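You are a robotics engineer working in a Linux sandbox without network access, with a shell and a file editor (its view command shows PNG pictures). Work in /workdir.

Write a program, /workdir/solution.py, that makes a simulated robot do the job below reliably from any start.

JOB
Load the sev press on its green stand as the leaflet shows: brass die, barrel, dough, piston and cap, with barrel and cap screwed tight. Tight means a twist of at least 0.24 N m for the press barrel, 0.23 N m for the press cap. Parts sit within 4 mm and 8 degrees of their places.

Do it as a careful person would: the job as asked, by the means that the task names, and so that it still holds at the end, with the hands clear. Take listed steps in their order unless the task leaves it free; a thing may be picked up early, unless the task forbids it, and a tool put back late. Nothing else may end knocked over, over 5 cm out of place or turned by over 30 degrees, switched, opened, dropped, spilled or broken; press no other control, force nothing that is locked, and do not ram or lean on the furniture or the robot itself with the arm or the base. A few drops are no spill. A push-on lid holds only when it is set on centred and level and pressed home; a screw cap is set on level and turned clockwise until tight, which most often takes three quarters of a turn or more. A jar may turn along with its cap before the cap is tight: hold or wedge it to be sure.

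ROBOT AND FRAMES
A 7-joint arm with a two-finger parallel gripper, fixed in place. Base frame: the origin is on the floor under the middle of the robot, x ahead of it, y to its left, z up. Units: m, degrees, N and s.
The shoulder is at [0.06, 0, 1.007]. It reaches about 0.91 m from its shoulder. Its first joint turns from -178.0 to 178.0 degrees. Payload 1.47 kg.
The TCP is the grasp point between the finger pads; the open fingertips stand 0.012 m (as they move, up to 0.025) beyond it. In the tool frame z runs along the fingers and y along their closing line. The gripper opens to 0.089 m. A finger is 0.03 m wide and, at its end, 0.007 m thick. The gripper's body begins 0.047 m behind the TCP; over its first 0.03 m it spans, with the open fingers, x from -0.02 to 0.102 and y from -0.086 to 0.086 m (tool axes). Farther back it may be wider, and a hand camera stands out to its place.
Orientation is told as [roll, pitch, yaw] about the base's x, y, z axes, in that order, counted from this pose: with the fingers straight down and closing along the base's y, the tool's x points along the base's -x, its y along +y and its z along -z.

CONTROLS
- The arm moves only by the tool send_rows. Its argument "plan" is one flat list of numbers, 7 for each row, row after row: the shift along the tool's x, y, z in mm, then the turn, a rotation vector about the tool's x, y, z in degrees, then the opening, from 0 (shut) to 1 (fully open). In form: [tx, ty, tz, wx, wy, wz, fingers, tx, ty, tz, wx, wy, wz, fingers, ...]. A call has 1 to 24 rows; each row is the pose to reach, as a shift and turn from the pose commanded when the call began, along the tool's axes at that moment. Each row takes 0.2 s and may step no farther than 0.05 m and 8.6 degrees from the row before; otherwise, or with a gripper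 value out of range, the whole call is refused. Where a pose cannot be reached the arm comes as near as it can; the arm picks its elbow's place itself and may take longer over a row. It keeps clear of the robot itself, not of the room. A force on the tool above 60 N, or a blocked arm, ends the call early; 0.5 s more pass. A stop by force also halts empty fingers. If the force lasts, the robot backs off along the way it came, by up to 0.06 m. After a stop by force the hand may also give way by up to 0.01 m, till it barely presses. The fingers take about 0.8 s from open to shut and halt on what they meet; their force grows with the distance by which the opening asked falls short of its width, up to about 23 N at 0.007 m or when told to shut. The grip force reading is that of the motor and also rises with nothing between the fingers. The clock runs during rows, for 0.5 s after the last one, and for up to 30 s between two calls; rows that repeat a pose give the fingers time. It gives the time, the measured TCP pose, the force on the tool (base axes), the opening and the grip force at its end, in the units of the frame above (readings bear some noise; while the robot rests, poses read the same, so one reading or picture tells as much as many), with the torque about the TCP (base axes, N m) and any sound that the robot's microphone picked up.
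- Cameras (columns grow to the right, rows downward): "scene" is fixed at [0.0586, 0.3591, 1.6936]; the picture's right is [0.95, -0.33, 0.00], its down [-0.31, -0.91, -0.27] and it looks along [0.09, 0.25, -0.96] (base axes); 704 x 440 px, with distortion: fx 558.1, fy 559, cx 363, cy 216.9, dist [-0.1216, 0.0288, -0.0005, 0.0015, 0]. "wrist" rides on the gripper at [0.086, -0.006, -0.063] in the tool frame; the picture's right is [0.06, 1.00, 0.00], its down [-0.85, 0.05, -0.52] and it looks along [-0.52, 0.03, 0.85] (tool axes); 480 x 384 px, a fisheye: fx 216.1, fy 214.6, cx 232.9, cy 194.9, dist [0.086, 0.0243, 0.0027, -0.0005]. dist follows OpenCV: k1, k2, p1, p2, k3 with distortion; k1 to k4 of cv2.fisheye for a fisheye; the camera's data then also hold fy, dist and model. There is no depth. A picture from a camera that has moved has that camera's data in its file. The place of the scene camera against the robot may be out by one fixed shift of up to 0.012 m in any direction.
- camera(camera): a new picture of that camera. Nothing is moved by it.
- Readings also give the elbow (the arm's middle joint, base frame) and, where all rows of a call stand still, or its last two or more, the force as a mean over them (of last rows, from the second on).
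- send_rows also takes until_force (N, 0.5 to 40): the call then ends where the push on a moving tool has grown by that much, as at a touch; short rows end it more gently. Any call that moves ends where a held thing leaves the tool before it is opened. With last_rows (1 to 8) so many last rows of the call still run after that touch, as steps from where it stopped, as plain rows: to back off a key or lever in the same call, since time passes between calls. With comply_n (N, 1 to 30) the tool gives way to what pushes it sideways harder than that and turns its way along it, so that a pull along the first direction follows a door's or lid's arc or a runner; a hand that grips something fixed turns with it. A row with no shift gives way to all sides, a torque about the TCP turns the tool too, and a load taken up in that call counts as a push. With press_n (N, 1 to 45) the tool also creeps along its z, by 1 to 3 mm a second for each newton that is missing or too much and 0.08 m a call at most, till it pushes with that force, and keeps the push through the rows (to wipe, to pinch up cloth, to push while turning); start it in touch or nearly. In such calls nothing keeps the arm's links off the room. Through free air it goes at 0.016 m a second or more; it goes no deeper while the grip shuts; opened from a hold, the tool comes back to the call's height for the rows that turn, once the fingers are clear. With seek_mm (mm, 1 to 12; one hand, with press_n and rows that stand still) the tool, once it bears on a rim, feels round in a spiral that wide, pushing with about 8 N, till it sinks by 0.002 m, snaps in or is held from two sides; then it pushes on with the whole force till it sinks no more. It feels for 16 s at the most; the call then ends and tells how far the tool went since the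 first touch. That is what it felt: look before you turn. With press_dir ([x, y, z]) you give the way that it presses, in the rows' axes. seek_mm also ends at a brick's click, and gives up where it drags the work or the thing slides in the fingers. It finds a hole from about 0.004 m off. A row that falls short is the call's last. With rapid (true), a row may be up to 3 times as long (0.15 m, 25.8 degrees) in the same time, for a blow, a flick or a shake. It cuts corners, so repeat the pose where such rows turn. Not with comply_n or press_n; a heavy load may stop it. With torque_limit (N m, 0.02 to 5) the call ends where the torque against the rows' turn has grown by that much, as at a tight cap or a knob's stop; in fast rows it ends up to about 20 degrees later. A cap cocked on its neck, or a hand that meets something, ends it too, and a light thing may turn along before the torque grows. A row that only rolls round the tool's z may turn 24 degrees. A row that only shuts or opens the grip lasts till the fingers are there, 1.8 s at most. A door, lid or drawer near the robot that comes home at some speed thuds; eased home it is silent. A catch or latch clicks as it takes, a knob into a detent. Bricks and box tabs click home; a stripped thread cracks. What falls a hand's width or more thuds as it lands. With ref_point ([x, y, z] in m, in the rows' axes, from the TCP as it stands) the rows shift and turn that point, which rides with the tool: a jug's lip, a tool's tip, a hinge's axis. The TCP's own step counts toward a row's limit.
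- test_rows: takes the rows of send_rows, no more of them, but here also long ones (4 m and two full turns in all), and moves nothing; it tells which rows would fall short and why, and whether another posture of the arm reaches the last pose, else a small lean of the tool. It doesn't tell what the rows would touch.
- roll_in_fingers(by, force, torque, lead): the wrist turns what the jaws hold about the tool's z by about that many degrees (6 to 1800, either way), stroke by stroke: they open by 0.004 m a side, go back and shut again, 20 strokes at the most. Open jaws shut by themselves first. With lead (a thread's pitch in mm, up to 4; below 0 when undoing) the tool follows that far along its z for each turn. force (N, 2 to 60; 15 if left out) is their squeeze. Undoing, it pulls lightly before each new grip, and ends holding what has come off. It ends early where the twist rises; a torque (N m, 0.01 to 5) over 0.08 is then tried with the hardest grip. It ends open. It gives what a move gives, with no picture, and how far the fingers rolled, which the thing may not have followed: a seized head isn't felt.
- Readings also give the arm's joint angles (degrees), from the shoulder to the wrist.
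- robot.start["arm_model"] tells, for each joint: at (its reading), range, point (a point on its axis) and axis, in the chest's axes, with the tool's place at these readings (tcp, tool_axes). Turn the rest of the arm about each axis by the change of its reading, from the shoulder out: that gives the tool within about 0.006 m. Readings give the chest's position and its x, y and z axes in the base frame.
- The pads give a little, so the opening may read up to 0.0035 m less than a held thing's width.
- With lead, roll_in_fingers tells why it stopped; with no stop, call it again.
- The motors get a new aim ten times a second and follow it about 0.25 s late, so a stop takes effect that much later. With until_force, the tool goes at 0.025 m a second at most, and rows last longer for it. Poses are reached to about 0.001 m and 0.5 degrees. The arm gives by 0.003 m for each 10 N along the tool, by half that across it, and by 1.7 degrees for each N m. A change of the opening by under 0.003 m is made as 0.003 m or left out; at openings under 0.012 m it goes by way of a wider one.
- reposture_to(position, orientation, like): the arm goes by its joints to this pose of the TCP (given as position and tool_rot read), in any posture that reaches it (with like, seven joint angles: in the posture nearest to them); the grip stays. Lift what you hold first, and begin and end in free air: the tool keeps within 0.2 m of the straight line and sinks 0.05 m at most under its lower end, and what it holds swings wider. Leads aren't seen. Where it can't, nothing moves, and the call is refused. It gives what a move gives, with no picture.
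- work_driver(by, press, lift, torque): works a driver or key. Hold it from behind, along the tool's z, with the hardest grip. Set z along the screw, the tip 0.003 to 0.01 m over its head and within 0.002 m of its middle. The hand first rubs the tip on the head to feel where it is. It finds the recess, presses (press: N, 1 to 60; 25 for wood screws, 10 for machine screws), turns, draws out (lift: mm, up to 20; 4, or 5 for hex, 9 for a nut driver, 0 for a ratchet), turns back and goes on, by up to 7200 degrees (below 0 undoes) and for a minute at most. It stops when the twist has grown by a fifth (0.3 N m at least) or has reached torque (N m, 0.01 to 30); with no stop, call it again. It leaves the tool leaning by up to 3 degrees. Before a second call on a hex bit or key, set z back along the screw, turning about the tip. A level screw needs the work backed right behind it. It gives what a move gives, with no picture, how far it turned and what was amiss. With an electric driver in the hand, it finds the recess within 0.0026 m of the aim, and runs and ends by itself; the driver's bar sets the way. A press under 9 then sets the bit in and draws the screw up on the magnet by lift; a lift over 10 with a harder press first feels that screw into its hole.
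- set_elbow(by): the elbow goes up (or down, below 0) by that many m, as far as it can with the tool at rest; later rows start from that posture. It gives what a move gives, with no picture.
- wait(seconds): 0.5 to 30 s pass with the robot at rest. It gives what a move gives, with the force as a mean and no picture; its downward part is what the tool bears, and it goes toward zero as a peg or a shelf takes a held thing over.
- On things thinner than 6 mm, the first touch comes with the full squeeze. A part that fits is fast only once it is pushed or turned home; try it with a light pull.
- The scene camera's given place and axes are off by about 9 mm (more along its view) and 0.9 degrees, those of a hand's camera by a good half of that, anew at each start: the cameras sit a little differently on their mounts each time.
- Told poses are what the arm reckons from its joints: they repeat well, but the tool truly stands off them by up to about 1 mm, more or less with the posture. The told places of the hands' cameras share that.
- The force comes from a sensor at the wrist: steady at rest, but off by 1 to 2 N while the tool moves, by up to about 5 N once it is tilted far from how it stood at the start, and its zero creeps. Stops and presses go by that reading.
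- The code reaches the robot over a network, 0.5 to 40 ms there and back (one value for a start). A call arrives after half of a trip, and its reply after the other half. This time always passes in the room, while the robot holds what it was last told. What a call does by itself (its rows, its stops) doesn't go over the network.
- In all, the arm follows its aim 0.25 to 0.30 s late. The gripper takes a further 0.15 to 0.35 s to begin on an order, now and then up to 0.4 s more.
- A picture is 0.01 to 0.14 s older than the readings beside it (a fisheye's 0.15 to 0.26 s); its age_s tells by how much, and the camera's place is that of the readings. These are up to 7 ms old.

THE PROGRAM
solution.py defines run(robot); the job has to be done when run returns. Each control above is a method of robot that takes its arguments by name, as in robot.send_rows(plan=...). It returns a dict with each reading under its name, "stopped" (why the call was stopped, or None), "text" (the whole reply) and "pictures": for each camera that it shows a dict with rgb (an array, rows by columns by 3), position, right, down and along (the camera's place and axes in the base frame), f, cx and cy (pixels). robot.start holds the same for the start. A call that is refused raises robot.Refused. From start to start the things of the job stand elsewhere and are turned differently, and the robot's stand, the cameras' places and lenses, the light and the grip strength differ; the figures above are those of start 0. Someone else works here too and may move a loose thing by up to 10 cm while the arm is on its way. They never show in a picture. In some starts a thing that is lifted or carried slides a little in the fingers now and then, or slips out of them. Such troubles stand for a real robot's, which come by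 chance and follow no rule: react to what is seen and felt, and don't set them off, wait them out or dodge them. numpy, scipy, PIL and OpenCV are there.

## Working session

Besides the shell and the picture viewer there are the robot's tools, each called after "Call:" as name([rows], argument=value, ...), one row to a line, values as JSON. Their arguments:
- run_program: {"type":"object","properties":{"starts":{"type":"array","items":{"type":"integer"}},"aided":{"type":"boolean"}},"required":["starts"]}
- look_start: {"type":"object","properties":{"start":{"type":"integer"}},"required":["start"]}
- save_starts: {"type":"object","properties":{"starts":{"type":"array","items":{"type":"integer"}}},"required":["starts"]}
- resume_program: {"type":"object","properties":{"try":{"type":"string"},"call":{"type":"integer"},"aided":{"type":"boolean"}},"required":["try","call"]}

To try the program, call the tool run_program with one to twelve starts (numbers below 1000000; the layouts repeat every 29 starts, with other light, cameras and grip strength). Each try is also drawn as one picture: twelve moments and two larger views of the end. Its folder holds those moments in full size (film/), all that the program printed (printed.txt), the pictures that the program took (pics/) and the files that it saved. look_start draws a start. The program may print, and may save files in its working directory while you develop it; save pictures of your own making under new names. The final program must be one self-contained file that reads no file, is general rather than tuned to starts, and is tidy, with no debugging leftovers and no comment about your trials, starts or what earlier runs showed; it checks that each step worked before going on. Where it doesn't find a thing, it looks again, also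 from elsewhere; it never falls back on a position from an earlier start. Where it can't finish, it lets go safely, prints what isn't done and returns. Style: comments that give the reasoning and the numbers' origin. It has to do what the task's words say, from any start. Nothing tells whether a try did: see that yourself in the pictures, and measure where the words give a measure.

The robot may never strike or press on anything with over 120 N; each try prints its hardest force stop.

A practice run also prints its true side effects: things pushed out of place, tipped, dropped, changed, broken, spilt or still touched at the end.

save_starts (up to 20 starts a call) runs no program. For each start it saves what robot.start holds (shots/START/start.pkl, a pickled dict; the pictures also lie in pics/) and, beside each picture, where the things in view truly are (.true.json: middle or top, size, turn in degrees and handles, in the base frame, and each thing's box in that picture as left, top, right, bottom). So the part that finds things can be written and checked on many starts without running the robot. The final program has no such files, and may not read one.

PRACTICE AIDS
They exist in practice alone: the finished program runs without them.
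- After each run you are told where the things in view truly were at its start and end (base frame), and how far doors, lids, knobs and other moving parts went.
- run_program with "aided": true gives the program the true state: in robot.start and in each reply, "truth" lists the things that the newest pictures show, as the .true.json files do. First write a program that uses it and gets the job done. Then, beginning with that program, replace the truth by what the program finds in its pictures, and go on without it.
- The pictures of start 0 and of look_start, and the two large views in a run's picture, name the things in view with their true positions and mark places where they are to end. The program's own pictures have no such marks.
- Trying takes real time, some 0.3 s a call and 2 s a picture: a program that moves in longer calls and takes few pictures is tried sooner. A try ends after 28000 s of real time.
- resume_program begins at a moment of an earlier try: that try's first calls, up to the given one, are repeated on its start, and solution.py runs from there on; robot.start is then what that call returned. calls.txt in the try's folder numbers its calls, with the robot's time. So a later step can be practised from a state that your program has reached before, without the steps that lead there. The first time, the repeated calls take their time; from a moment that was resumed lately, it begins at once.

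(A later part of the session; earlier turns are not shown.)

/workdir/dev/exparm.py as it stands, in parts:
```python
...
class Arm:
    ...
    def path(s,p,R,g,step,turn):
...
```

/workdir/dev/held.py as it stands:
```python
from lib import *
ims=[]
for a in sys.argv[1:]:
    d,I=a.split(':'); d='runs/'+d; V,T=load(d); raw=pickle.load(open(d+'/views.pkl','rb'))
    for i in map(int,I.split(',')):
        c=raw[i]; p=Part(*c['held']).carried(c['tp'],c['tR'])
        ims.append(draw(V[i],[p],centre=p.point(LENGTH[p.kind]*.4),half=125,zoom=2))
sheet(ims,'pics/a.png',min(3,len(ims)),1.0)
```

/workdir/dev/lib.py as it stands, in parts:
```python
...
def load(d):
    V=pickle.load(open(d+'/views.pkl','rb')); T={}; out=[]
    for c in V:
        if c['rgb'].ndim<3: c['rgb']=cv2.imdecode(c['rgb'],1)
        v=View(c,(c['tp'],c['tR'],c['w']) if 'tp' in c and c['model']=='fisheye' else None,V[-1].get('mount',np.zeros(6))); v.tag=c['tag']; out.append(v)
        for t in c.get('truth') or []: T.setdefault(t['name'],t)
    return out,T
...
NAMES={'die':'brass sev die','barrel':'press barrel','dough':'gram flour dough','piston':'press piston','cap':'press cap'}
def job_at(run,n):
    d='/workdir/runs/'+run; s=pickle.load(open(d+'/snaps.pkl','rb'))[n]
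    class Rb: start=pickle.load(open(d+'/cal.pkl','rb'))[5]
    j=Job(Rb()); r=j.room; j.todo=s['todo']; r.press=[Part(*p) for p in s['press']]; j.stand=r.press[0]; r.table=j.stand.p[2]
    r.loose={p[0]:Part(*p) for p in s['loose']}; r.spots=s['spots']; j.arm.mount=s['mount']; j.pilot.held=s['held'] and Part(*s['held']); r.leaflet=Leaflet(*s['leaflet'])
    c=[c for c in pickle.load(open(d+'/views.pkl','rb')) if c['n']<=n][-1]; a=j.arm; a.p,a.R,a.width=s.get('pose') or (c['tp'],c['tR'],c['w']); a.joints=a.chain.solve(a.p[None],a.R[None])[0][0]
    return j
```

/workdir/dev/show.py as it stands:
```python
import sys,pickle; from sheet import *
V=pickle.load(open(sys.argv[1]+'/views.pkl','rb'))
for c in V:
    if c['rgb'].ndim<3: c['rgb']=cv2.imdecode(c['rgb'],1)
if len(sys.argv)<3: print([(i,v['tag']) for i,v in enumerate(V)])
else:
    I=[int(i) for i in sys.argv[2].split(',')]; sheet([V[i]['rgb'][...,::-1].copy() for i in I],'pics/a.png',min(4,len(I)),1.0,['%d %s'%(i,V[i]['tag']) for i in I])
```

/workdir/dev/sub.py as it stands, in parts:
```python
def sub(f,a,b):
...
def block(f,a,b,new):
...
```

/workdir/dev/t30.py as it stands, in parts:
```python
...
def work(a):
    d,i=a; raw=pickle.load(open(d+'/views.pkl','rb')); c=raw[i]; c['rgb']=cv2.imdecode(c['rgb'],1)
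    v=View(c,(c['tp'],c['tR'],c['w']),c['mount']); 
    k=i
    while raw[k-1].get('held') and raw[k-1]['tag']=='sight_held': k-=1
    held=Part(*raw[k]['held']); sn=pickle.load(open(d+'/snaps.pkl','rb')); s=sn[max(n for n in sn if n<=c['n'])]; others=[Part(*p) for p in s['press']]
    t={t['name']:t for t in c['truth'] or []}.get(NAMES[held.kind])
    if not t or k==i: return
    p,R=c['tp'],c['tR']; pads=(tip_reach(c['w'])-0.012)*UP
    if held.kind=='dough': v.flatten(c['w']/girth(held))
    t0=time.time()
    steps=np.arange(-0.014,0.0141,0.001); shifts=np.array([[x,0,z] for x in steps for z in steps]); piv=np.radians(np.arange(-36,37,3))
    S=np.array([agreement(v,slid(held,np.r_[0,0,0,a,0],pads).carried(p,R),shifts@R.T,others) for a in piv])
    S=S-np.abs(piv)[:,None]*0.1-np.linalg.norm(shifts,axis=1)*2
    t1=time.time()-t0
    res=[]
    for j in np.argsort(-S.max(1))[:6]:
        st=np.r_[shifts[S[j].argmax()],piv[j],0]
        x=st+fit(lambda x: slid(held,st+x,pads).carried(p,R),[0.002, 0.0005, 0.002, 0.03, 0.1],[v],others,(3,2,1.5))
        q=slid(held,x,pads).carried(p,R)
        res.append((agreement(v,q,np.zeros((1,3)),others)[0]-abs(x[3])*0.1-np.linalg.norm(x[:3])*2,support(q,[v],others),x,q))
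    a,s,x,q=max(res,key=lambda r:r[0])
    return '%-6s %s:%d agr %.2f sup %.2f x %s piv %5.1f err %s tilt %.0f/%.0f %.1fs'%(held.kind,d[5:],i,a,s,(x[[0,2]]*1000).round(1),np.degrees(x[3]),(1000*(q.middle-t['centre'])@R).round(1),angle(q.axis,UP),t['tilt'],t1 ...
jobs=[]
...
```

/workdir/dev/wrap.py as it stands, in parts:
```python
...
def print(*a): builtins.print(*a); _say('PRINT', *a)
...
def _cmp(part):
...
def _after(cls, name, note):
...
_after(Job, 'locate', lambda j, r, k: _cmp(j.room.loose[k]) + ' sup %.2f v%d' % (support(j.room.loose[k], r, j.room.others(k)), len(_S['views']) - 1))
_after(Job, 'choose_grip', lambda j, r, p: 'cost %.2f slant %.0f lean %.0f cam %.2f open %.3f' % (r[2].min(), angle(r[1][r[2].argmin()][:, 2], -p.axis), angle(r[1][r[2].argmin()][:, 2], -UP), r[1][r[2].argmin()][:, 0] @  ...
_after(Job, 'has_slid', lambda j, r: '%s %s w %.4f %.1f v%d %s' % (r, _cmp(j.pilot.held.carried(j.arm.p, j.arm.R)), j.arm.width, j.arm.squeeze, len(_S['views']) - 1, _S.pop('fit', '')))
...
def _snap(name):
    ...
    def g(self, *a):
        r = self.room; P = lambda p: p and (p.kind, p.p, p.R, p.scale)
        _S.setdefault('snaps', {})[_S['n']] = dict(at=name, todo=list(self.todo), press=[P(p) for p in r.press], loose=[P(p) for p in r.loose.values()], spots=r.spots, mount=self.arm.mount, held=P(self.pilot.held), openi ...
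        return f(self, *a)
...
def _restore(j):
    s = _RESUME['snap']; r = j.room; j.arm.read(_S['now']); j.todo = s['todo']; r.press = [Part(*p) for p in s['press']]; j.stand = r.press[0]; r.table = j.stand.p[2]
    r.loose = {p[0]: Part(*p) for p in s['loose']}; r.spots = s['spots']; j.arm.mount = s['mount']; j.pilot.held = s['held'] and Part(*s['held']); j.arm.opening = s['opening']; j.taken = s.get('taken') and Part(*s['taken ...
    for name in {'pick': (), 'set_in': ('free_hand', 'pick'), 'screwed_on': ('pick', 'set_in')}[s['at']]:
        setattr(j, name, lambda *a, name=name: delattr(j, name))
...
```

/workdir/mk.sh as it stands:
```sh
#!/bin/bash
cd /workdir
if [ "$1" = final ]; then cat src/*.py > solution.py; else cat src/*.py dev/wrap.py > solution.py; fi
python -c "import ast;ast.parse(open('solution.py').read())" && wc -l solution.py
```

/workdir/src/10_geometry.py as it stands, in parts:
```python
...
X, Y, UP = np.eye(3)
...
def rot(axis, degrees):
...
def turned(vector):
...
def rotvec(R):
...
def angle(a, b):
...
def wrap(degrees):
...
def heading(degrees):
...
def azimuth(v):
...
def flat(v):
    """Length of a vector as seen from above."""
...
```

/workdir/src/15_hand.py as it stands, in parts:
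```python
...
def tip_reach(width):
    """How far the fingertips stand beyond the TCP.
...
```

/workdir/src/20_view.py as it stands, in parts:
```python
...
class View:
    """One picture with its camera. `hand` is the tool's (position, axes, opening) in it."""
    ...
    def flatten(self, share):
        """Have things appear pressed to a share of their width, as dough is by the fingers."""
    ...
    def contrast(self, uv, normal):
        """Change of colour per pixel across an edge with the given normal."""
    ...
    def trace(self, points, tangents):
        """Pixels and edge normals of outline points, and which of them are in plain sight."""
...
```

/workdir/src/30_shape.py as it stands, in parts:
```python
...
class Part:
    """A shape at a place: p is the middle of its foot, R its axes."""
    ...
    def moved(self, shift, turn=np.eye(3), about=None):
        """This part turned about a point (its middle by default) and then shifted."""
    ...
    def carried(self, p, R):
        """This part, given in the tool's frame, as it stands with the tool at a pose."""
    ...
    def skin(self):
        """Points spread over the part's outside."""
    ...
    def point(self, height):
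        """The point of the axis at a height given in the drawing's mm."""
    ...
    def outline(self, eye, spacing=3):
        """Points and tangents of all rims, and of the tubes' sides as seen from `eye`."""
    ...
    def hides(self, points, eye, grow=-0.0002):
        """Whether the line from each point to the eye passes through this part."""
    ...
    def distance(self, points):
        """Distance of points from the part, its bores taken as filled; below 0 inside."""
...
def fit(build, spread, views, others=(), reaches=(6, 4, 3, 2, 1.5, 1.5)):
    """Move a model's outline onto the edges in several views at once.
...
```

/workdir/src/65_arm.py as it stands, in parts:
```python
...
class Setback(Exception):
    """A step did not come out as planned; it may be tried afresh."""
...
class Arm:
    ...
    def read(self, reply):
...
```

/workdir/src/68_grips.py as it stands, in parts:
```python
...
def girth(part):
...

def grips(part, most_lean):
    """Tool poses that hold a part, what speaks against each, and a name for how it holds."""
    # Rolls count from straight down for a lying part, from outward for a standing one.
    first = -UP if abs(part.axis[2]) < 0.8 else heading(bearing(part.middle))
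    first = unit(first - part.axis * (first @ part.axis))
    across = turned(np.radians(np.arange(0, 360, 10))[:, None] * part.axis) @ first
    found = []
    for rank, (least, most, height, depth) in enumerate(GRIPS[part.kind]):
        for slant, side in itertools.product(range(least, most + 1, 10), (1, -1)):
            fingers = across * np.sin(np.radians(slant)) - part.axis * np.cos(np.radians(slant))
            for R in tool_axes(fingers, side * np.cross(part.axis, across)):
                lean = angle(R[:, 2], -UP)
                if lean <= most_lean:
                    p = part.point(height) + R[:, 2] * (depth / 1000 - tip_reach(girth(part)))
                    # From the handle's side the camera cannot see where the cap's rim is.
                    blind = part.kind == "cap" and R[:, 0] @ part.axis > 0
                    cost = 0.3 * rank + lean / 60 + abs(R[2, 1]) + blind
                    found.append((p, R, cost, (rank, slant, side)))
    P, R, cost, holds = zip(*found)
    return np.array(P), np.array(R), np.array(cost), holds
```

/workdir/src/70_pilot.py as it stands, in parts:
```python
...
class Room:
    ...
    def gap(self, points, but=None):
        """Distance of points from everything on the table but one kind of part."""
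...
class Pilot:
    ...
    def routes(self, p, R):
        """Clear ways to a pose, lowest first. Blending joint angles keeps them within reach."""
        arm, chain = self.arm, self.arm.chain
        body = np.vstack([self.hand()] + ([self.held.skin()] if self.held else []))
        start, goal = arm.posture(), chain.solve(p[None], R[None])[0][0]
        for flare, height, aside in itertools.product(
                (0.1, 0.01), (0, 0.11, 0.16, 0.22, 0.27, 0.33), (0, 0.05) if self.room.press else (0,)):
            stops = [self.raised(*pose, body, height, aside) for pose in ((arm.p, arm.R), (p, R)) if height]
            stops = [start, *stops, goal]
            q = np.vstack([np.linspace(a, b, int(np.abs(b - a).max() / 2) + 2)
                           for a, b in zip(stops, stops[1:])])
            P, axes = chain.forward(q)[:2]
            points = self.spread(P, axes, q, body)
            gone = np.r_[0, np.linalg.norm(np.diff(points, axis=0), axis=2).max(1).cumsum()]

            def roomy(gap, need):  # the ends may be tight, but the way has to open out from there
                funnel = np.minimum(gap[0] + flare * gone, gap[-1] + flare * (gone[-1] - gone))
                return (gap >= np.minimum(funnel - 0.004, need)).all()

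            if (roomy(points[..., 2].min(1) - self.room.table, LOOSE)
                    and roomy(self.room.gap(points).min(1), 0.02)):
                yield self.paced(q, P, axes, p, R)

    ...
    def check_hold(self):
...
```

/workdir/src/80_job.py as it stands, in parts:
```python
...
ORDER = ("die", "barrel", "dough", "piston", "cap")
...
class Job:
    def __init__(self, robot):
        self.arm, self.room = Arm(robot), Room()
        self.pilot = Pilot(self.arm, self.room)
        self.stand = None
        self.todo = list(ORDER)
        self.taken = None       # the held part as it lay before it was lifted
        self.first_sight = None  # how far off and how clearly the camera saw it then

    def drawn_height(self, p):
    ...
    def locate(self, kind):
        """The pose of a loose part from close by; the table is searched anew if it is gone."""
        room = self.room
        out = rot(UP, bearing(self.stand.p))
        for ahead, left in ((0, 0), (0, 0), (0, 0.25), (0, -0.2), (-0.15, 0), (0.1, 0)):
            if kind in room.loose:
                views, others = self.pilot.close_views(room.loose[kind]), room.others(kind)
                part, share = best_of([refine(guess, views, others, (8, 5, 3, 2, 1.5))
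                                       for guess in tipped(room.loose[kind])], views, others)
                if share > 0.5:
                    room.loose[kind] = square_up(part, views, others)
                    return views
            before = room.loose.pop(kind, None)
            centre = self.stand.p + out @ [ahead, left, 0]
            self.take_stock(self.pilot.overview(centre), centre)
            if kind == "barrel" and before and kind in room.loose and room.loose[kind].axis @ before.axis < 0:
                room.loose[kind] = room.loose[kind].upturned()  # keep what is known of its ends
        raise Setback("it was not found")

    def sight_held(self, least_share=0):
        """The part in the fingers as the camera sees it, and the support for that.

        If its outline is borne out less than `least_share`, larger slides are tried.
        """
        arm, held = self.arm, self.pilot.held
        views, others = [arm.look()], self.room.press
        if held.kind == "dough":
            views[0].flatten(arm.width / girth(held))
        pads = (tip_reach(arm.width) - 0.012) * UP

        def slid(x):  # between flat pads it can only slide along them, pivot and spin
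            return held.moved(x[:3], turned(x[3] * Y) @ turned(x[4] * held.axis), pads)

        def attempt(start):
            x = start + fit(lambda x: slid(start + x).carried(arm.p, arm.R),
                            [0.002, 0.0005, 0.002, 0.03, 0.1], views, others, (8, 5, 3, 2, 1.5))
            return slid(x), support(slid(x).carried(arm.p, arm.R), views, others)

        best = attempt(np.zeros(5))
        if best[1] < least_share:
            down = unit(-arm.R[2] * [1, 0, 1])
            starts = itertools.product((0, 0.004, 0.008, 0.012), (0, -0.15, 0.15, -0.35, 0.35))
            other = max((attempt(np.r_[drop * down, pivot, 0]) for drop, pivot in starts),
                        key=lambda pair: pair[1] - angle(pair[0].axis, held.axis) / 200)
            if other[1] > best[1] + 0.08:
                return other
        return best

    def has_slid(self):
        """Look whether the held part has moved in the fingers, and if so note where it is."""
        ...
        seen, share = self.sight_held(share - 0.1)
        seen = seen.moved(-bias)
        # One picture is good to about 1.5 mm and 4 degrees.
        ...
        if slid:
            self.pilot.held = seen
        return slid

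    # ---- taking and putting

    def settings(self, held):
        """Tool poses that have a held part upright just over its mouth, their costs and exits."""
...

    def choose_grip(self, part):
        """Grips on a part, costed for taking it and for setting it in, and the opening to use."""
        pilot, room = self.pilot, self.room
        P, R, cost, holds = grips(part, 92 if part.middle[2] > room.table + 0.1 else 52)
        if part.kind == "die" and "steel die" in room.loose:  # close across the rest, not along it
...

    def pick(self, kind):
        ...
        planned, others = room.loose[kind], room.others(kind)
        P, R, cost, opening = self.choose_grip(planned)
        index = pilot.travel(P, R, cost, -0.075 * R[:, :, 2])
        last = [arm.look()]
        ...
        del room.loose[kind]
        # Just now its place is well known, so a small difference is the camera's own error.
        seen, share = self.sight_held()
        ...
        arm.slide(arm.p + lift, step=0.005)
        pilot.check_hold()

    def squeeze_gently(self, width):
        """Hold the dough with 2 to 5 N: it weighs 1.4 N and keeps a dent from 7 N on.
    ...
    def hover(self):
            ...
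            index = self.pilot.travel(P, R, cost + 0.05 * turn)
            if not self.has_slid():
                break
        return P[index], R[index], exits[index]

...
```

View /workdir/pics/a.png

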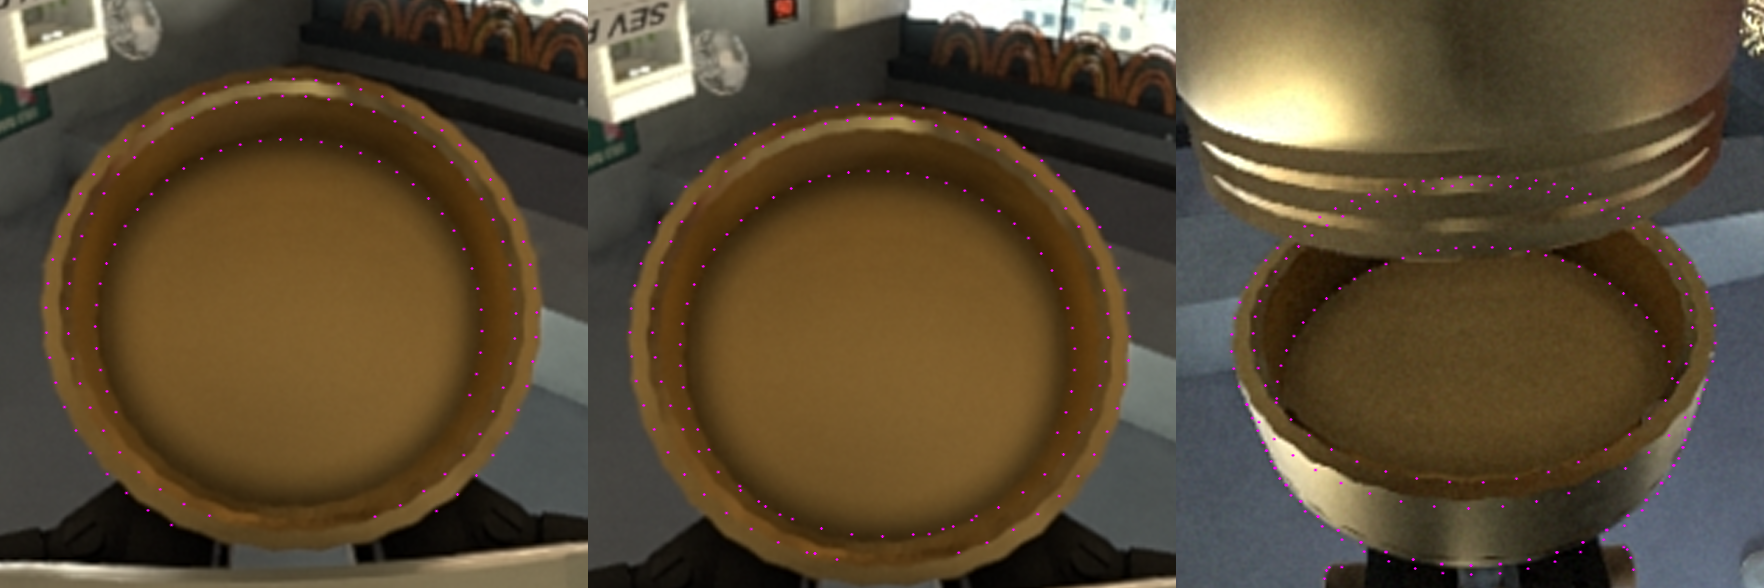

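```bash
cd /workdir && cp -r src bak/src2 && cat >> src/30_shape.py <<'E'


def agreement(part, shifts, view, others):
    """How well the picture's edges run along the outline, for each of many shifts of a part.

    Edges that cross it count against it, so clutter scores about 0 and a match about 0.6.
    """
    points, tangents = part.outline(view.p, 4)
    own = ~part.hides(points, view.p)
    points = points[own] + shifts[:, None]
    uv, normal, shown = view.trace(points, tangents[own])
    for other in others:
        shown &= ~other.hides(points, view.p)
    across, along = ((view.contrast(uv, n) ** 2).sum(-1) for n in (normal, normal[..., ::-1] * [1, -1]))
    return (shown * (across - along) / (across + along + 0.02 ** 2)).sum(1) / (shown.sum(1) + 15)
E
cat > src/72_hold.py <<'E'


# ---------------------------------------------------------------- watching a held part

class Watch:
    """Follows a part's slides in the fingers with the hand's camera.

    Its place is best known when it has just been gripped, so only changes from the picture
    taken then are used. That cancels the errors of the camera and of the model.
    """

    def __init__(self, arm, held, others):
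        self.arm, self.others = arm, others
        self.gripped = self.seen = held
        self.pads = (tip_reach(arm.width) - 0.012) * UP
        view = self.look()
        self.seen, self.clearness = self.settle(self.settle(held, view)[0], view)
        if np.linalg.norm(self.seen.p - held.p) > 0.005:  # more than those errors: it has slid
            self.seen = held
        self.first = self.seen

    def look(self):
        view = self.arm.look()
        if self.seen.kind == "dough":
            view.flatten(self.arm.width / girth(self.seen))
        return view

    def rate(self, part, view, shifts=np.zeros((1, 3))):
        return agreement(part.carried(self.arm.p, self.arm.R), shifts @ self.arm.R.T, view, self.others)

    def settle(self, guess, view):
        """The fit nearest to a guess, and how well it agrees with the picture."""
        def slid(x):  # between flat pads it can only slide along them, pivot and spin
            return guess.moved(x[:3], turned(x[3] * Y) @ turned(x[4] * guess.axis), self.pads)

        part = slid(fit(lambda x: slid(x).carried(self.arm.p, self.arm.R),
                        [0.002, 0.0005, 0.002, 0.03, 0.1], [view], self.others, (8, 5, 3, 2, 1.5)))
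        return part, self.rate(part, view)[0]

    def search(self, view):
        """The best fit among slides of up to 14 mm and 36 degrees; small ones are likelier."""
        steps = np.arange(-14, 15) / 1000
        shifts = np.array(list(itertools.product(steps, [0], steps)))
        guesses = []
        for pivot in range(-36, 37, 3):
            part = self.first.moved(0, rot(Y, pivot), self.pads)
            scores = self.rate(part, view, shifts) - 8 * np.linalg.norm(shifts, axis=1) - abs(pivot) / 200
            guesses.append((scores.max(), part.moved(shifts[scores.argmax()])))
        return self.settle(max(guesses, key=lambda pair: pair[0])[1], view)

    def slide(self):
        """The part's new place in the fingers, or None if it has not moved since the last look."""
        view = self.look()
        part, clearness = self.settle(self.seen, view)
        if clearness < max(self.clearness - 0.08, 0.45):
            other = self.search(view)
            if other[1] > clearness + 0.06:
                part, clearness = other
        if clearness < min(self.clearness - 0.2, 0.35):
            raise Setback("it cannot be made out in the fingers")
        # One picture is good to about 1.5 mm and 4 degrees.
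        if np.linalg.norm(part.p - self.seen.p) < 0.0015 and angle(part.axis, self.seen.axis) < 4:
            return None
        self.seen = part
        return self.gripped.moved(part.p - self.first.p, part.R @ self.first.R.T, self.gripped.p)
E
cat > dev/t32.py <<'E'
from lib import *
from multiprocessing import Pool
class A:
    def look(s):
        c=s.raw[s.i]; c['rgb']=cv2.imdecode(c['rgb'],1); s.set(); s.i+=1
        return View(c,(s.p,s.R,s.width),c['mount'])
    def set(s): c=s.raw[s.i]; s.p,s.R,s.width=c['tp'],c['tR'],c['w']
def work(d):
    raw=pickle.load(open(d+'/views.pkl','rb')); a=A(); a.raw=raw; out=[]; sn=pickle.load(open(d+'/snaps.pkl','rb')); w=None
    for i,c in enumerate(raw):
        if not c['held']: w=None; continue
        a.i=i; a.set(); s=sn[max(n for n in sn if n<=c['n'])]
        if w is None:
            held=Part(*c['held']); w=Watch(a,held,[Part(*p) for p in s['press']]); continue
        t={t['name']:t for t in c['truth'] or []}.get(NAMES[held.kind])
        t0=time.time()
        try: r=w.slide()
        except Setback: out.append((held.kind,d[5:],i,'LOST',np.ones(3)*99,0,0,w.clearness,0)); continue
        if r: held=r
        q=held.carried(a.p,a.R)
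        if t: out.append((held.kind,d[5:],i,'slid %.0f'%(1000*np.linalg.norm(held.p-w.gripped.p)) if r else '',(1000*(q.middle-t['centre'])@a.R).round(1),angle(q.axis,UP),min(t['tilt'],180-t['tilt']),w.clearness,time.time()-t0))
    return out
R=sorted(sum(Pool().map(work,sorted(sum((glob.glob('runs/%s*'%p) for p in sys.argv[1:]),[]))),[]),key=lambda r:r[:3])
for k in ORDER:
    E=np.array([np.linalg.norm(r[4]) for r in R if r[0]==k]); print(k,len(E),'err',np.percentile(E,[50,90,100]).round(1),'clear',np.percentile([r[7] for r in R if r[0]==k],[0,50]).round(2),'searched',sum(r[8]>0.4 for r in R if r[0]==k))
last=None
for r in R:
    if r[3] or (np.linalg.norm(r[4])>3 and r[:2]!=last): print(r[0],r[1].replace('_start','_'),r[2],r[3],*r[4],'tilt %.0f/%.0f'%r[5:7]); last=r[:2]
E
OMP_NUM_THREADS=1 python dev/t32.py 022 023
```

```text
die 15 err [1.2 2.1 2.6] clear [0.41 0.63] searched 7
barrel 21 err [1.3 2.8 3.5] clear [0.22 0.76] searched 2
dough 18 err [1.3 1.7 2.2] clear [0.56 0.63] searched 1
piston 19 err [0.7 1.4 2.3] clear [0.54 0.58] searched 1
cap 32 err [  0.7   4.1 171.5] clear [0.55 0.67] searched 9
barrel 022_1 19 slid 4 0.7 0.2 1.0 tilt 0/0
barrel 022_4 19 slid 2 0.2 -0.3 0.3 tilt 1/0
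barrel 022_4 26 slid 3 -0.4 -0.7 1.4 tilt 2/2
barrel 022_6 19  -2.5 -1.2 2.2 tilt 0/0
barrel 022_8 19 slid 3 0.0 -1.4 1.3 tilt 1/1
barrel 023_12 27 slid 4 -3.2 -0.8 -0.7 tilt 1/0
cap 022_4 52 slid 5 0.3 0.1 -0.6 tilt 2/1
cap 022_4 82 slid 11 2.2 -0.2 -5.2 tilt 5/1
cap 022_5 36 LOST 99.0 99.0 99.0 tilt 0/0
cap 022_8 63 slid 2 0.9 -0.2 -0.9 tilt 1/0
cap 023_13 41 slid 4 -0.7 0.4 -0.7 tilt 0/1
cap 023_15 47 slid 3 -0.2 -0.2 0.5 tilt 1/1
cap 023_5 36 slid 16 0.1 0.4 -3.8 tilt 11/16
cap 023_5 37 slid 17 2.2 0.9 -3.4 tilt 34/37
die 023_15 15 slid 2 2.1 0.3 0.1 tilt 6/4
dough 022_4 34 slid 2 1.2 0.3 -0.4 tilt 0/0
dough 023_11 26 slid 2 0.2 0.1 -0.6 tilt 2/1
dough 023_12 34 slid 2 0.1 0.5 -0.8 tilt 0/1
dough 023_13 26 slid 2 0.9 -0.1 -0.3 tilt 1/0
dough 023_15 27 slid 6 1.5 0.5 -0.5 tilt 3/4
```

```bash
cd /workdir && sed -i 's/half=125,zoom=2/half=135,zoom=1.5/; s/min(3,len(ims))/min(4,len(ims))/' dev/held.py && python dev/held.py 022_start5:35,36 023_start12:26,27
```

```text
(no output)
```

View /workdir/pics/a.png

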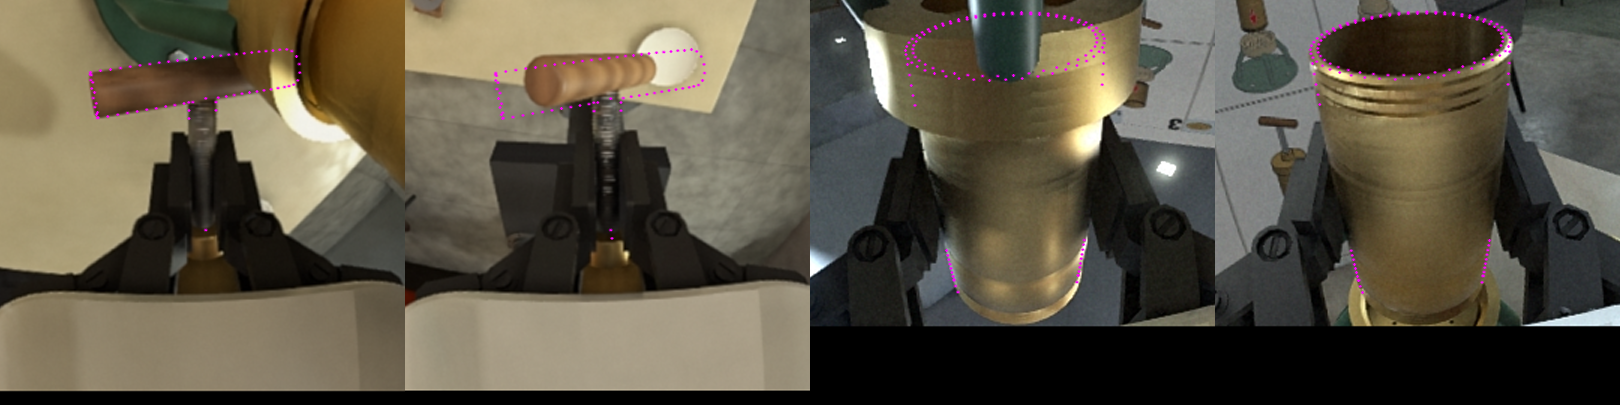

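```bash
cd /workdir && sed -n '262,272p' runs/023_start5/calls.txt | cut -c1-200; cat > dev/t33.py <<'E'
from lib import *
sn=pickle.load(open('runs/023_start5/snaps.pkl','rb')); print([(n,s['at']) for n,s in sn.items()][:16])
j=job_at('023_start5',265); a=j.arm; h=j.pilot.held
P,R,cost,ex=j.settings(h); turn=np.linalg.norm(rotvec(R@a.R.T),axis=1); i=(cost+0.05*turn).argmin()
way=next(j.pilot.routes(P[i],R[i]))
legs=Part('legs',j.stand.p,j.stand.R,j.stand.scale)
for p,r in list(zip(np.vstack([a.p,way[0]]),np.vstack([a.R[None],way[1]])))[::2]:
    q=h.carried(p,r); s=q.skin()
    print((p-j.stand.p).round(3), 'tilt %.0f'%angle(q.axis,UP), [round(1000*o.distance(s).min()) for o in j.room.press+[legs]])
t=Part(*sn[265]['taken']); print(flat(t.skin()-j.stand.p).min(), t.point(89)-j.stand.p, t.R[:,0], t.axis)
E
python dev/t33.py; python dev/show.py runs/023_start5 32,33,34
```

```text
262 462.7 s send_rows
263 462.7 s camera
264 465.3 s send_rows
265 466.5 s send_rows
266 466.8 s test_rows
267 472.4 s send_rows
268 473.9 s send_rows
269 473.9 s camera
270 474.6 s test_rows
271 476.3 s send_rows
272 476.4 s camera
[(43, 'pick'), (59, 'set_in'), (79, 'pick'), (94, 'set_in'), (105, 'screwed_on'), (165, 'pick'), (180, 'set_in'), (213, 'pick'), (229, 'set_in'), (249, 'pick'), (265, 'set_in'), (282, 'screwed_on'), (288, 'pick'), (311, 'pick'), (318, 'pick'), (325, 'pick')]
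[-0.081 -0.002  0.073] tilt 102 [14, 24, -13]
[-0.079 -0.001  0.112] tilt 102 [-5, -2, 11]
[-0.085 -0.001  0.143] tilt 103 [24, 3, 41]
[-0.116  0.008  0.12 ] tilt 105 [24, 34, 21]
[-0.144  0.031  0.105] tilt 101 [62, 72, 52]
[-0.16   0.061  0.105] tilt 91 [94, 104, 85]
[-0.159  0.088  0.118] tilt 78 [113, 122, 107]
[-0.144  0.105  0.139] tilt 64 [122, 124, 121]
[-0.12   0.111  0.163] tilt 50 [120, 111, 118]
[-0.092  0.103  0.188] tilt 37 [103, 88, 103]
[-0.066  0.084  0.211] tilt 26 [87, 62, 95]
[-0.043  0.058  0.23 ] tilt 16 [88, 25, 103]
[-0.025  0.027  0.246] tilt 8 [104, 7, 121]
[-0.012 -0.008  0.26 ] tilt 0 [122, 24, 139]
[-0.012 -0.008  0.26 ] tilt 0 [122, 24, 139]
0.026800943492064428 [-0.0446  0.0151  0.014 ] [-0.4327  0.9015  0.0085] [ 0.8796  0.4242 -0.2153]
```

View /workdir/pics/a.png

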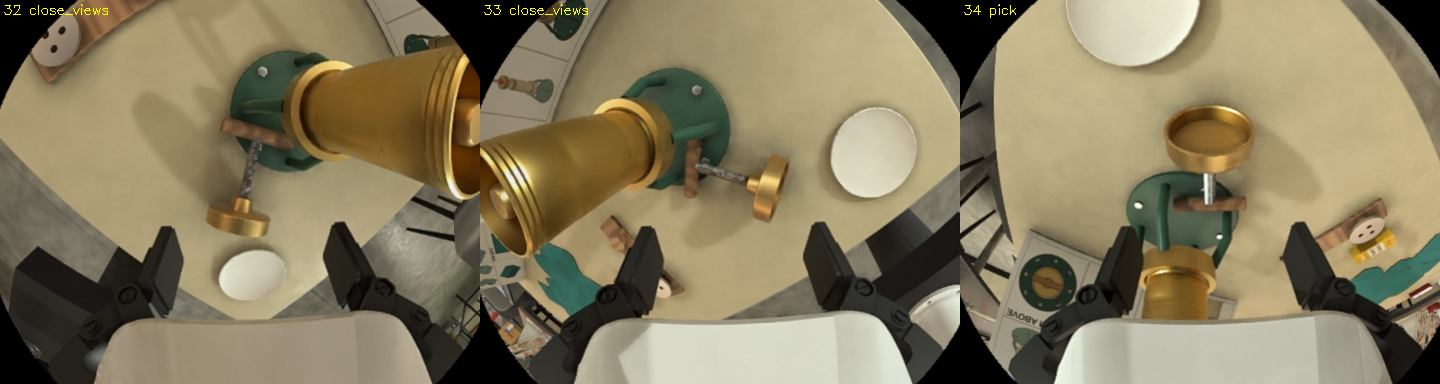

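```bash
cd /workdir && cat > dev/e1.py <<'E'
import sys; sys.path.insert(0,'dev'); from sub import *
sub('72','''        if np.linalg.norm(self.seen.p - held.p) > 0.005:  # more than those errors: it has slid
            self.seen = held
''','''        if np.linalg.norm(self.seen.p - held.p) > 0.005 or self.clearness < 0.45:
            self.seen, self.clearness = held, 0.5  # half hidden, or off by more than those errors
''')
block('80','    def sight_held(','    # ---- taking and putting','')
sub('80','''        self.taken = None       # the held part as it lay before it was lifted
        self.first_sight = None  # how far off and how clearly the camera saw it then
''','''        self.taken = None  # the held part as it lay before it was lifted
        self.watch = None
''')
block('80','        # Just now its place is well known','        pilot.check_hold()\n\n    def squeeze_gently','''        self.watch = Watch(arm, held, room.press)
        arm.slide(arm.p + 0.035 * UP, step=0.005)
        under = 0.06 - flat(part.skin() - self.stand.p).min()
        if under > 0 and part.middle[2] < room.table + 0.06:  # draw it out from among the stand's legs
            arm.slide(arm.p + under * heading(azimuth(part.middle - self.stand.p)), step=0.005)
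''')
sub('80','''            if not self.has_slid():
                break
''','''            slid = self.watch.slide()
            if slid is None:
                break
            self.pilot.held = slid
            if np.linalg.norm(slid.p - self.watch.gripped.p) > 0.01:  # then its tilt is unsure
                raise Setback("it has slid far in the fingers")
''')
sub('80','''    def choose_grip(self, part):''','''    def choose_grip(self, part, most_lean):''')
sub('80','''grips(part, 92 if part.middle[2] > room.table + 0.1 else 52)''','grips(part, most_lean)')
sub('80','''        P, R, cost, opening = self.choose_grip(planned)
''','''        P, R, cost, opening = self.choose_grip(planned, 52)
        if planned.middle[2] > room.table + 0.1 or np.isinf(cost.min()):  # on the press, or far out
            P, R, cost, opening = self.choose_grip(planned, 92)
''')
sub('70','''            def roomy(gap, need):  # the ends may be tight, but the way has to open out from there
                funnel = np.minimum(gap[0] + flare * gone, gap[-1] + flare * (gone[-1] - gone))
''','''            after, before = (flare * way + 0.1 * np.maximum(way - 0.25, 0) for way in (gone, gone[-1] - gone))

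            def roomy(gap, need):  # the ends may be tight, but the way has to open out from there
                funnel = np.minimum(gap[0] + after, gap[-1] + before)
''')
sub('70','''.max(1).cumsum()]

            after''','''.max(1).cumsum()]
            after''')
E
python dev/e1.py && cat dev/sub.py && grep -n "taking and putting" -B6 -A3 src/80_job.py && grep -n "self.watch = Watch" -B4 -A10 src/80_job.py
python - <<'E'
s=open('/workdir/dev/wrap.py').read()
import re
s=re.sub(r"_after\(Job, 'has_slid'.*\n","""_after(Watch, 'slide', lambda w, r: '%s %s w %.4f %.1f v%d %s' % ('SLID %.1f' % (1000 * np.linalg.norm(r.p - w.gripped.p)) if r else 'same', _cmp((r or _S['job'].pilot.held).carried(w.arm.p, w.arm.R)), w.arm.width, w.arm.squeeze, len(_S['views']) - 1, _S.pop('fit', '')))
_settle = Watch.settle
def _s(self, *a):
    r = _settle(self, *a); _S['fit'] = _S.get('fit', '') + ' %.2f' % r[1]; return r
Watch.settle = _s
""",s)
s=s.replace("first=self.first_sight,","watch=self.watch and (P(self.watch.gripped), P(self.watch.seen), P(self.watch.first), self.watch.pads, self.watch.clearness),")
s=s.replace("j.first_sight = s.get('first'); ","")
s=s.replace("    for name in {'pick': ()","""    if s.get('watch'):
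        w = j.watch = Watch.__new__(Watch); w.arm, w.others = j.arm, r.press; w.gripped, w.seen, w.first = (Part(*p) for p in s['watch'][:3]); w.pads, w.clearness = s['watch'][3:]
    for name in {'pick': ()""")
open('/workdir/dev/wrap.py','w').write(s)
E
./mk.sh; python -c "import solution"
```

```text
def sub(f,a,b):
    import glob
    f=glob.glob('/workdir/src/%s*'%f)[0] if '/' not in f else f
    s=open(f).read(); assert s.count(a)==1,(f,a,s.count(a)); open(f,'w').write(s.replace(a,b))
def block(f,a,b,new):
    import glob; f=glob.glob('/workdir/src/%s*'%f)[0]; s=open(f).read(); assert s.count(a)==1,a; i=s.index(a); j=s.index(b,i) if b else len(s); open(f,'w').write(s[:i]+new+s[j:])
95-            centre = self.stand.p + out @ [ahead, left, 0]
96-            self.take_stock(self.pilot.overview(centre), centre)
97-            if kind == "barrel" and before and kind in room.loose and room.loose[kind].axis @ before.axis < 0:
98-                room.loose[kind] = room.loose[kind].upturned()  # keep what is known of its ends
99-        raise Setback("it was not found")
100-
101:    # ---- taking and putting
102-
103-    def settings(self, held):
104-        """Tool poses that have a held part upright just over its mouth, their costs and exits."""
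171-        held = part.in_tool(arm.p, arm.R)
172-        held = held.moved(-held.middle[1] * Y, turned(swing(held.axis, unit(held.axis * [1, 0, 1]))))
173-        pilot.held, self.taken = held, part
174-        del room.loose[kind]
175:        self.watch = Watch(arm, held, room.press)
176-        arm.slide(arm.p + 0.035 * UP, step=0.005)
177-        under = 0.06 - flat(part.skin() - self.stand.p).min()
178-        if under > 0 and part.middle[2] < room.table + 0.06:  # draw it out from among the stand's legs
179-            arm.slide(arm.p + under * heading(azimuth(part.middle - self.stand.p)), step=0.005)
180-        pilot.check_hold()
181-
182-    def squeeze_gently(self, width):
183-        """Hold the dough with 2 to 5 N: it weighs 1.4 N and keeps a dent from 7 N on.
184-
185-        It gives by 1 mm for each 0.5 to 0.8 N. The fingers overshoot on small steps, so
1739 solution.py
```

```bash
cd /workdir && python - <<'E'
import sys; sys.path.insert(0,'dev'); from sub import *
sub('80','''        P, R, cost, opening = self.choose_grip(planned, 52)
        if planned.middle[2] > room.table + 0.1 or np.isinf(cost.min()):  # on the press, or far out
            P, R, cost, opening = self.choose_grip(planned, 92)
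''','''        # The hand only comes in flat for a part that stands on the press or lies far out.
        for most_lean in (92,) if planned.middle[2] > room.table + 0.1 else (52, 92):
            P, R, cost, opening = self.choose_grip(planned, most_lean)
            if np.isfinite(cost.min()):
                break
''')
sub('dev/wrap.py',"lambda j, r, p: 'cost","lambda j, r, p, m: 'cost")
E
./mk.sh
```

```text
1741 solution.py
```

Call:
run_program(starts=[5,18,19,20,21,22,23], aided=true)

```text
start 5: the program ran to its end; ended at 622 s after 349 calls; force stops 0; side effects: none; picture: runs/024_start5/film.png
truly, at the start (base frame, m): brass sev die middle [0.571, 0.237, 0.762], turned -38.0 degrees; gram flour dough middle [0.386, 0.187, 0.777], turned 81.0 degrees; press piston middle [0.378, 0.056, 0.758], turned 108.0 degrees; press barrel middle [0.711, -0.005, 0.769], turned -11.0 degrees; press cap middle [0.492, 0.028, 0.764], turned 116.0 degrees; dough saucer middle [0.389, -0.078, 0.746], turned -10.0 degrees
truly, at the end (base frame, m): press cap middle [0.575, 0.031, 0.967], turned 111.0 degrees; dough saucer middle [0.389, -0.078, 0.746], turned -10.0 degrees; steel gathiya die middle [0.483, 0.264, 0.762], turned -18.0 degrees; die rest middle [0.528, 0.249, 0.751], turned -108.0 degrees; leaflet middle [0.835, 0.008, 0.874], turned -101.0 degrees
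truly, parts that move: teal mailer right lid wing turns from 90 (shut) to 0 (open) degrees: 0 at the start, 0 to 0 on the way, 0 at the end; teal mailer tuck flap turns from 90 (shut) to 0 (open) degrees: -0 at the start, -0 to -0 on the way, -0 at the end; teal mailer right back ear turns from 90 (shut) to 0 (open) degrees: 0 at the start, 0 to 0 on the way, 0 at the end; teal mailer lid turns from 90 (shut) to 0 (open) degrees: -0 at the start, -0 to -0 on the way, -0 at the end; teal mailer right inner wall turns from 90 (shut) to 0 (open) degrees: 0 at the start, 0 to 0 on the way, 0 at the end; teal mailer back wall turns from 90 (shut) to 0 (open) degrees: -0 at the start, -0 to -0 on the way, -0 at the end; teal mailer right wall top turns from 90 (shut) to 0 (open) degrees: 0 at the start, 0 to 0 on the way, 0 at the end
die: done
barrel: done
dough: done
piston: done
cap: done

start 18: the program ran to its end; ended at 737 s after 411 calls; force stops 0; side effects: none; picture: runs/024_start18/film.png
truly, at the start (base frame, m): brass sev die middle [0.482, 0.299, 0.76], turned -3.0 degrees; gram flour dough middle [0.627, 0.36, 0.772], turned 123.0 degrees; press piston middle [0.675, 0.292, 0.754], turned -96.0 degrees; press barrel middle [0.591, 0.1, 0.765], turned 111.0 degrees; press cap middle [0.611, 0.496, 0.757], turned 115.0 degrees; steel gathiya die middle [0.393, 0.311, 0.76], turned -6.0 degrees; die rest middle [0.436, 0.307, 0.748], turned -96.0 degrees; dough saucer middle [0.467, 0.171, 0.741], turned -28.0 degrees
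truly, at the end (base frame, m): press barrel middle [0.577, 0.255, 0.869], turned -73.0 degrees; press cap middle [0.577, 0.255, 0.96], turned -85.0 degrees; dough saucer middle [0.467, 0.171, 0.741], turned -28.0 degrees; steel gathiya die middle [0.393, 0.311, 0.76], turned -6.0 degrees; die rest middle [0.436, 0.307, 0.748], turned -96.0 degrees
truly, parts that move: teal mailer right inner wall turns from 90 (shut) to 0 (open) degrees: 0 at the start, 0 to 0 on the way, 0 at the end; teal mailer right wall top turns from 90 (shut) to 0 (open) degrees: 0 at the start, 0 to 0 on the way, 0 at the end; teal mailer right front ear turns from 90 (shut) to 0 (open) degrees: -0 at the start, -0 to -0 on the way, -0 at the end; teal mailer right outer wall turns from 90 (shut) to 0 (open) degrees: -0 at the start, -0 to -0 on the way, -0 at the end; teal mailer right back ear turns from 90 (shut) to 0 (open) degrees: 0 at the start, 0 to 0 on the way, 0 at the end; teal mailer right lid wing turns from 90 (shut) to 0 (open) degrees: 0 at the start, 0 to 0 on the way, 0 at the end
die: done
barrel: done
dough: done
piston: done
cap: done

start 19: the program ran to its end; ended at 614 s after 351 calls; force stops 0; side effects: none; picture: runs/024_start19/film.png
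truly, at the start (base frame, m): brass sev die middle [0.123, 0.672, 0.761], turned 33.0 degrees; gram flour dough middle [0.299, 0.704, 0.772], turned -19.0 degrees; press piston middle [0.351, 0.551, 0.756], turned -83.0 degrees; press barrel middle [0.099, 0.4, 0.765], turned -85.0 degrees; press cap middle [0.082, 0.521, 0.758], turned 127.0 degrees; dough saucer middle [0.263, 0.397, 0.745], turned 56.0 degrees
truly, at the end (base frame, m): press barrel middle [0.261, 0.556, 0.858], turned 178.0 degrees; press cap middle [0.261, 0.556, 0.939], turned 141.0 degrees; dough saucer middle [0.263, 0.397, 0.745], turned 56.0 degrees; steel gathiya die middle [0.039, 0.632, 0.761], turned 24.0 degrees; die rest middle [0.082, 0.651, 0.75], turned -66.0 degrees
truly, parts that move: teal mailer right inner wall turns from 90 (shut) to 0 (open) degrees: 0 at the start, 0 to 0 on the way, 0 at the end; teal mailer right wall top turns from 90 (shut) to 0 (open) degrees: 0 at the start, 0 to 0 on the way, 0 at the end; teal mailer right back ear turns from 90 (shut) to 0 (open) degrees: 0 at the start, 0 to 0 on the way, 0 at the end; teal mailer right outer wall turns from 90 (shut) to 0 (open) degrees: -0 at the start, -0 to -0 on the way, -0 at the end; teal mailer right lid wing turns from 90 (shut) to 0 (open) degrees: 0 at the start, 0 to 0 on the way, 0 at the end; teal mailer right front ear turns from 90 (shut) to 0 (open) degrees: -0 at the start, -0 to -0 on the way, -0 at the end
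die: done
barrel: done
dough: done
piston: done
cap: done

start 20: the program ran to its end; ended at 756 s after 431 calls; force stops 0; side effects: none; picture: runs/024_start20/film.png
truly, at the start (base frame, m): brass sev die middle [0.671, 0.337, 0.775], turned -132.0 degrees; gram flour dough middle [0.513, 0.079, 0.784], turned 139.0 degrees; press piston middle [0.698, 0.163, 0.768], turned 22.0 degrees; press barrel middle [0.628, -0.03, 0.778], turned -137.0 degrees; press cap middle [0.386, 0.206, 0.77], turned -25.0 degrees; dough saucer middle [0.385, -0.042, 0.756], turned 57.0 degrees
truly, at the end (base frame, m): press barrel middle [0.583, 0.116, 0.872], turned -83.0 degrees; press cap middle [0.583, 0.116, 0.955], turned 123.0 degrees; dough saucer middle [0.385, -0.042, 0.756], turned 57.0 degrees; steel gathiya die middle [0.589, 0.286, 0.775], turned 34.0 degrees
truly, parts that move: teal mailer right inner wall turns from 90 (shut) to 0 (open) degrees: 0 at the start, 0 to 0 on the way, 0 at the end; teal mailer right wall top turns from 90 (shut) to 0 (open) degrees: 0 at the start, 0 to 0 on the way, 0 at the end; teal mailer right outer wall turns from 90 (shut) to 0 (open) degrees: -0 at the start, -0 to -0 on the way, -0 at the end; teal mailer right front ear turns from 90 (shut) to 0 (open) degrees: -0 at the start, -0 to -0 on the way, -0 at the end; teal mailer right back ear turns from 90 (shut) to 0 (open) degrees: 0 at the start, 0 to 0 on the way, 0 at the end; teal mailer right lid wing turns from 90 (shut) to 0 (open) degrees: 0 at the start, 0 to 0 on the way, 0 at the end
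die: done
barrel: it slipped out of the fingers
barrel: done
dough: done
piston: done
cap: done

start 21: the program ran to its end; ended at 649 s after 371 calls; force stops 0; side effects: none; picture: runs/024_start21/film.png
truly, at the start (base frame, m): brass sev die middle [0.097, 0.607, 0.775], turned 42.0 degrees; gram flour dough middle [0.336, 0.366, 0.784], turned 66.0 degrees; press piston middle [0.285, 0.463, 0.767], turned -151.0 degrees; press barrel middle [0.419, 0.503, 0.777], turned 50.0 degrees; press cap middle [0.092, 0.484, 0.77], turned -58.0 degrees; dough saucer middle [0.208, 0.413, 0.756], turned 63.0 degrees
truly, at the end (base frame, m): press barrel middle [0.238, 0.567, 0.871], turned -61.0 degrees; press cap middle [0.238, 0.567, 0.954], turned 10.0 degrees; dough saucer middle [0.208, 0.413, 0.756], turned 63.0 degrees; steel gathiya die middle [0.027, 0.556, 0.775], turned 37.0 degrees; die rest middle [0.063, 0.584, 0.763], turned -53.0 degrees
truly, parts that move: teal mailer right inner wall turns from 90 (shut) to 0 (open) degrees: 0 at the start, 0 to 0 on the way, 0 at the end; teal mailer right wall top turns from 90 (shut) to 0 (open) degrees: 0 at the start, 0 to 0 on the way, 0 at the end; teal mailer right outer wall turns from 90 (shut) to 0 (open) degrees: -0 at the start, -0 to -0 on the way, -0 at the end; teal mailer right back ear turns from 90 (shut) to 0 (open) degrees: 0 at the start, 0 to 0 on the way, 0 at the end; teal mailer right front ear turns from 90 (shut) to 0 (open) degrees: -0 at the start, -0 to -0 on the way, -0 at the end; teal mailer right lid wing turns from 90 (shut) to 0 (open) degrees: 0 at the start, 0 to 0 on the way, 0 at the end
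die: done
barrel: done
dough: done
piston: done
cap: done

start 22: the program ran to its end; ended at 788 s after 451 calls; force stops 0; side effects: none; picture: runs/024_start22/film.png
truly, at the start (base frame, m): brass sev die middle [0.164, 0.572, 0.764], turned 49.0 degrees; gram flour dough middle [0.244, 0.551, 0.774], turned 2.0 degrees; press piston middle [0.383, 0.338, 0.756], turned -46.0 degrees; press barrel middle [0.386, 0.458, 0.767], turned -124.0 degrees; press cap middle [0.209, 0.377, 0.759], turned 36.0 degrees; steel gathiya die middle [0.081, 0.522, 0.764], turned 29.0 degrees; peanut chikki bar middle [0.013, 0.626, 0.749], turned -85.0 degrees; die rest middle [0.122, 0.545, 0.751], turned -61.0 degrees
truly, at the end (base frame, m): press barrel middle [0.296, 0.485, 0.865], turned 123.0 degrees; press cap middle [0.296, 0.485, 0.952], turned -4.0 degrees; dough saucer middle [0.304, 0.238, 0.745], turned 97.0 degrees; steel gathiya die middle [0.081, 0.522, 0.764], turned 29.0 degrees; die rest middle [0.122, 0.545, 0.751], turned -61.0 degrees; leaflet middle [0.421, 0.692, 0.873], turned -46.0 degrees
truly, parts that move: teal mailer right inner wall turns from 90 (shut) to 0 (open) degrees: 0 at the start, 0 to 0 on the way, 0 at the end; teal mailer right wall top turns from 90 (shut) to 0 (open) degrees: 0 at the start, 0 to 0 on the way, 0 at the end; teal mailer right front ear turns from 90 (shut) to 0 (open) degrees: -0 at the start, -0 to -0 on the way, -0 at the end; teal mailer right outer wall turns from 90 (shut) to 0 (open) degrees: -0 at the start, -0 to -0 on the way, -0 at the end; teal mailer right back ear turns from 90 (shut) to 0 (open) degrees: 0 at the start, 0 to 0 on the way, 0 at the end
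die: done
barrel: done
dough: done
piston: done
cap: it slipped out of the fingers
cap: done

start 23: the program ran to its end; ended at 651 s after 354 calls; force stops 0; side effects: none; picture: runs/024_start23/film.png
truly, at the start (base frame, m): brass sev die middle [0.238, 0.679, 0.76], turned -148.0 degrees; gram flour dough middle [0.237, 0.461, 0.773], turned 52.0 degrees; press piston middle [0.3, 0.553, 0.754], turned 81.0 degrees; press barrel middle [0.302, 0.385, 0.766], turned 57.0 degrees; press cap middle [0.148, 0.49, 0.758], turned 88.0 degrees; steel gathiya die middle [0.188, 0.599, 0.76], turned 56.0 degrees; dough saucer middle [0.392, 0.304, 0.742], turned 72.0 degrees; die rest middle [0.215, 0.64, 0.748], turned -34.0 degrees
truly, at the end (base frame, m): press barrel middle [0.399, 0.548, 0.871], turned -72.0 degrees; press cap middle [0.399, 0.548, 0.963], turned 78.0 degrees; dough saucer middle [0.392, 0.304, 0.742], turned 72.0 degrees; steel gathiya die middle [0.188, 0.599, 0.76], turned 56.0 degrees
truly, parts that move: teal mailer right inner wall turns from 90 (shut) to 0 (open) degrees: 0 at the start, 0 to 0 on the way, 0 at the end; teal mailer right front ear turns from 90 (shut) to 0 (open) degrees: -0 at the start, -0 to -0 on the way, -0 at the end; teal mailer right wall top turns from 90 (shut) to 0 (open) degrees: 0 at the start, 0 to 0 on the way, 0 at the end; teal mailer right outer wall turns from 90 (shut) to 0 (open) degrees: -0 at the start, -0 to -0 on the way, -0 at the end; teal mailer right back ear turns from 90 (shut) to 0 (open) degrees: 0 at the start, 0 to 0 on the way, 0 at the end; teal mailer front wall turns from 90 (shut) to 0 (open) degrees: 0 at the start, 0 to 0 on the way,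 0 at the end
die: done
barrel: done
dough: it slipped out of the fingers
dough: done
piston: done
cap: done
```

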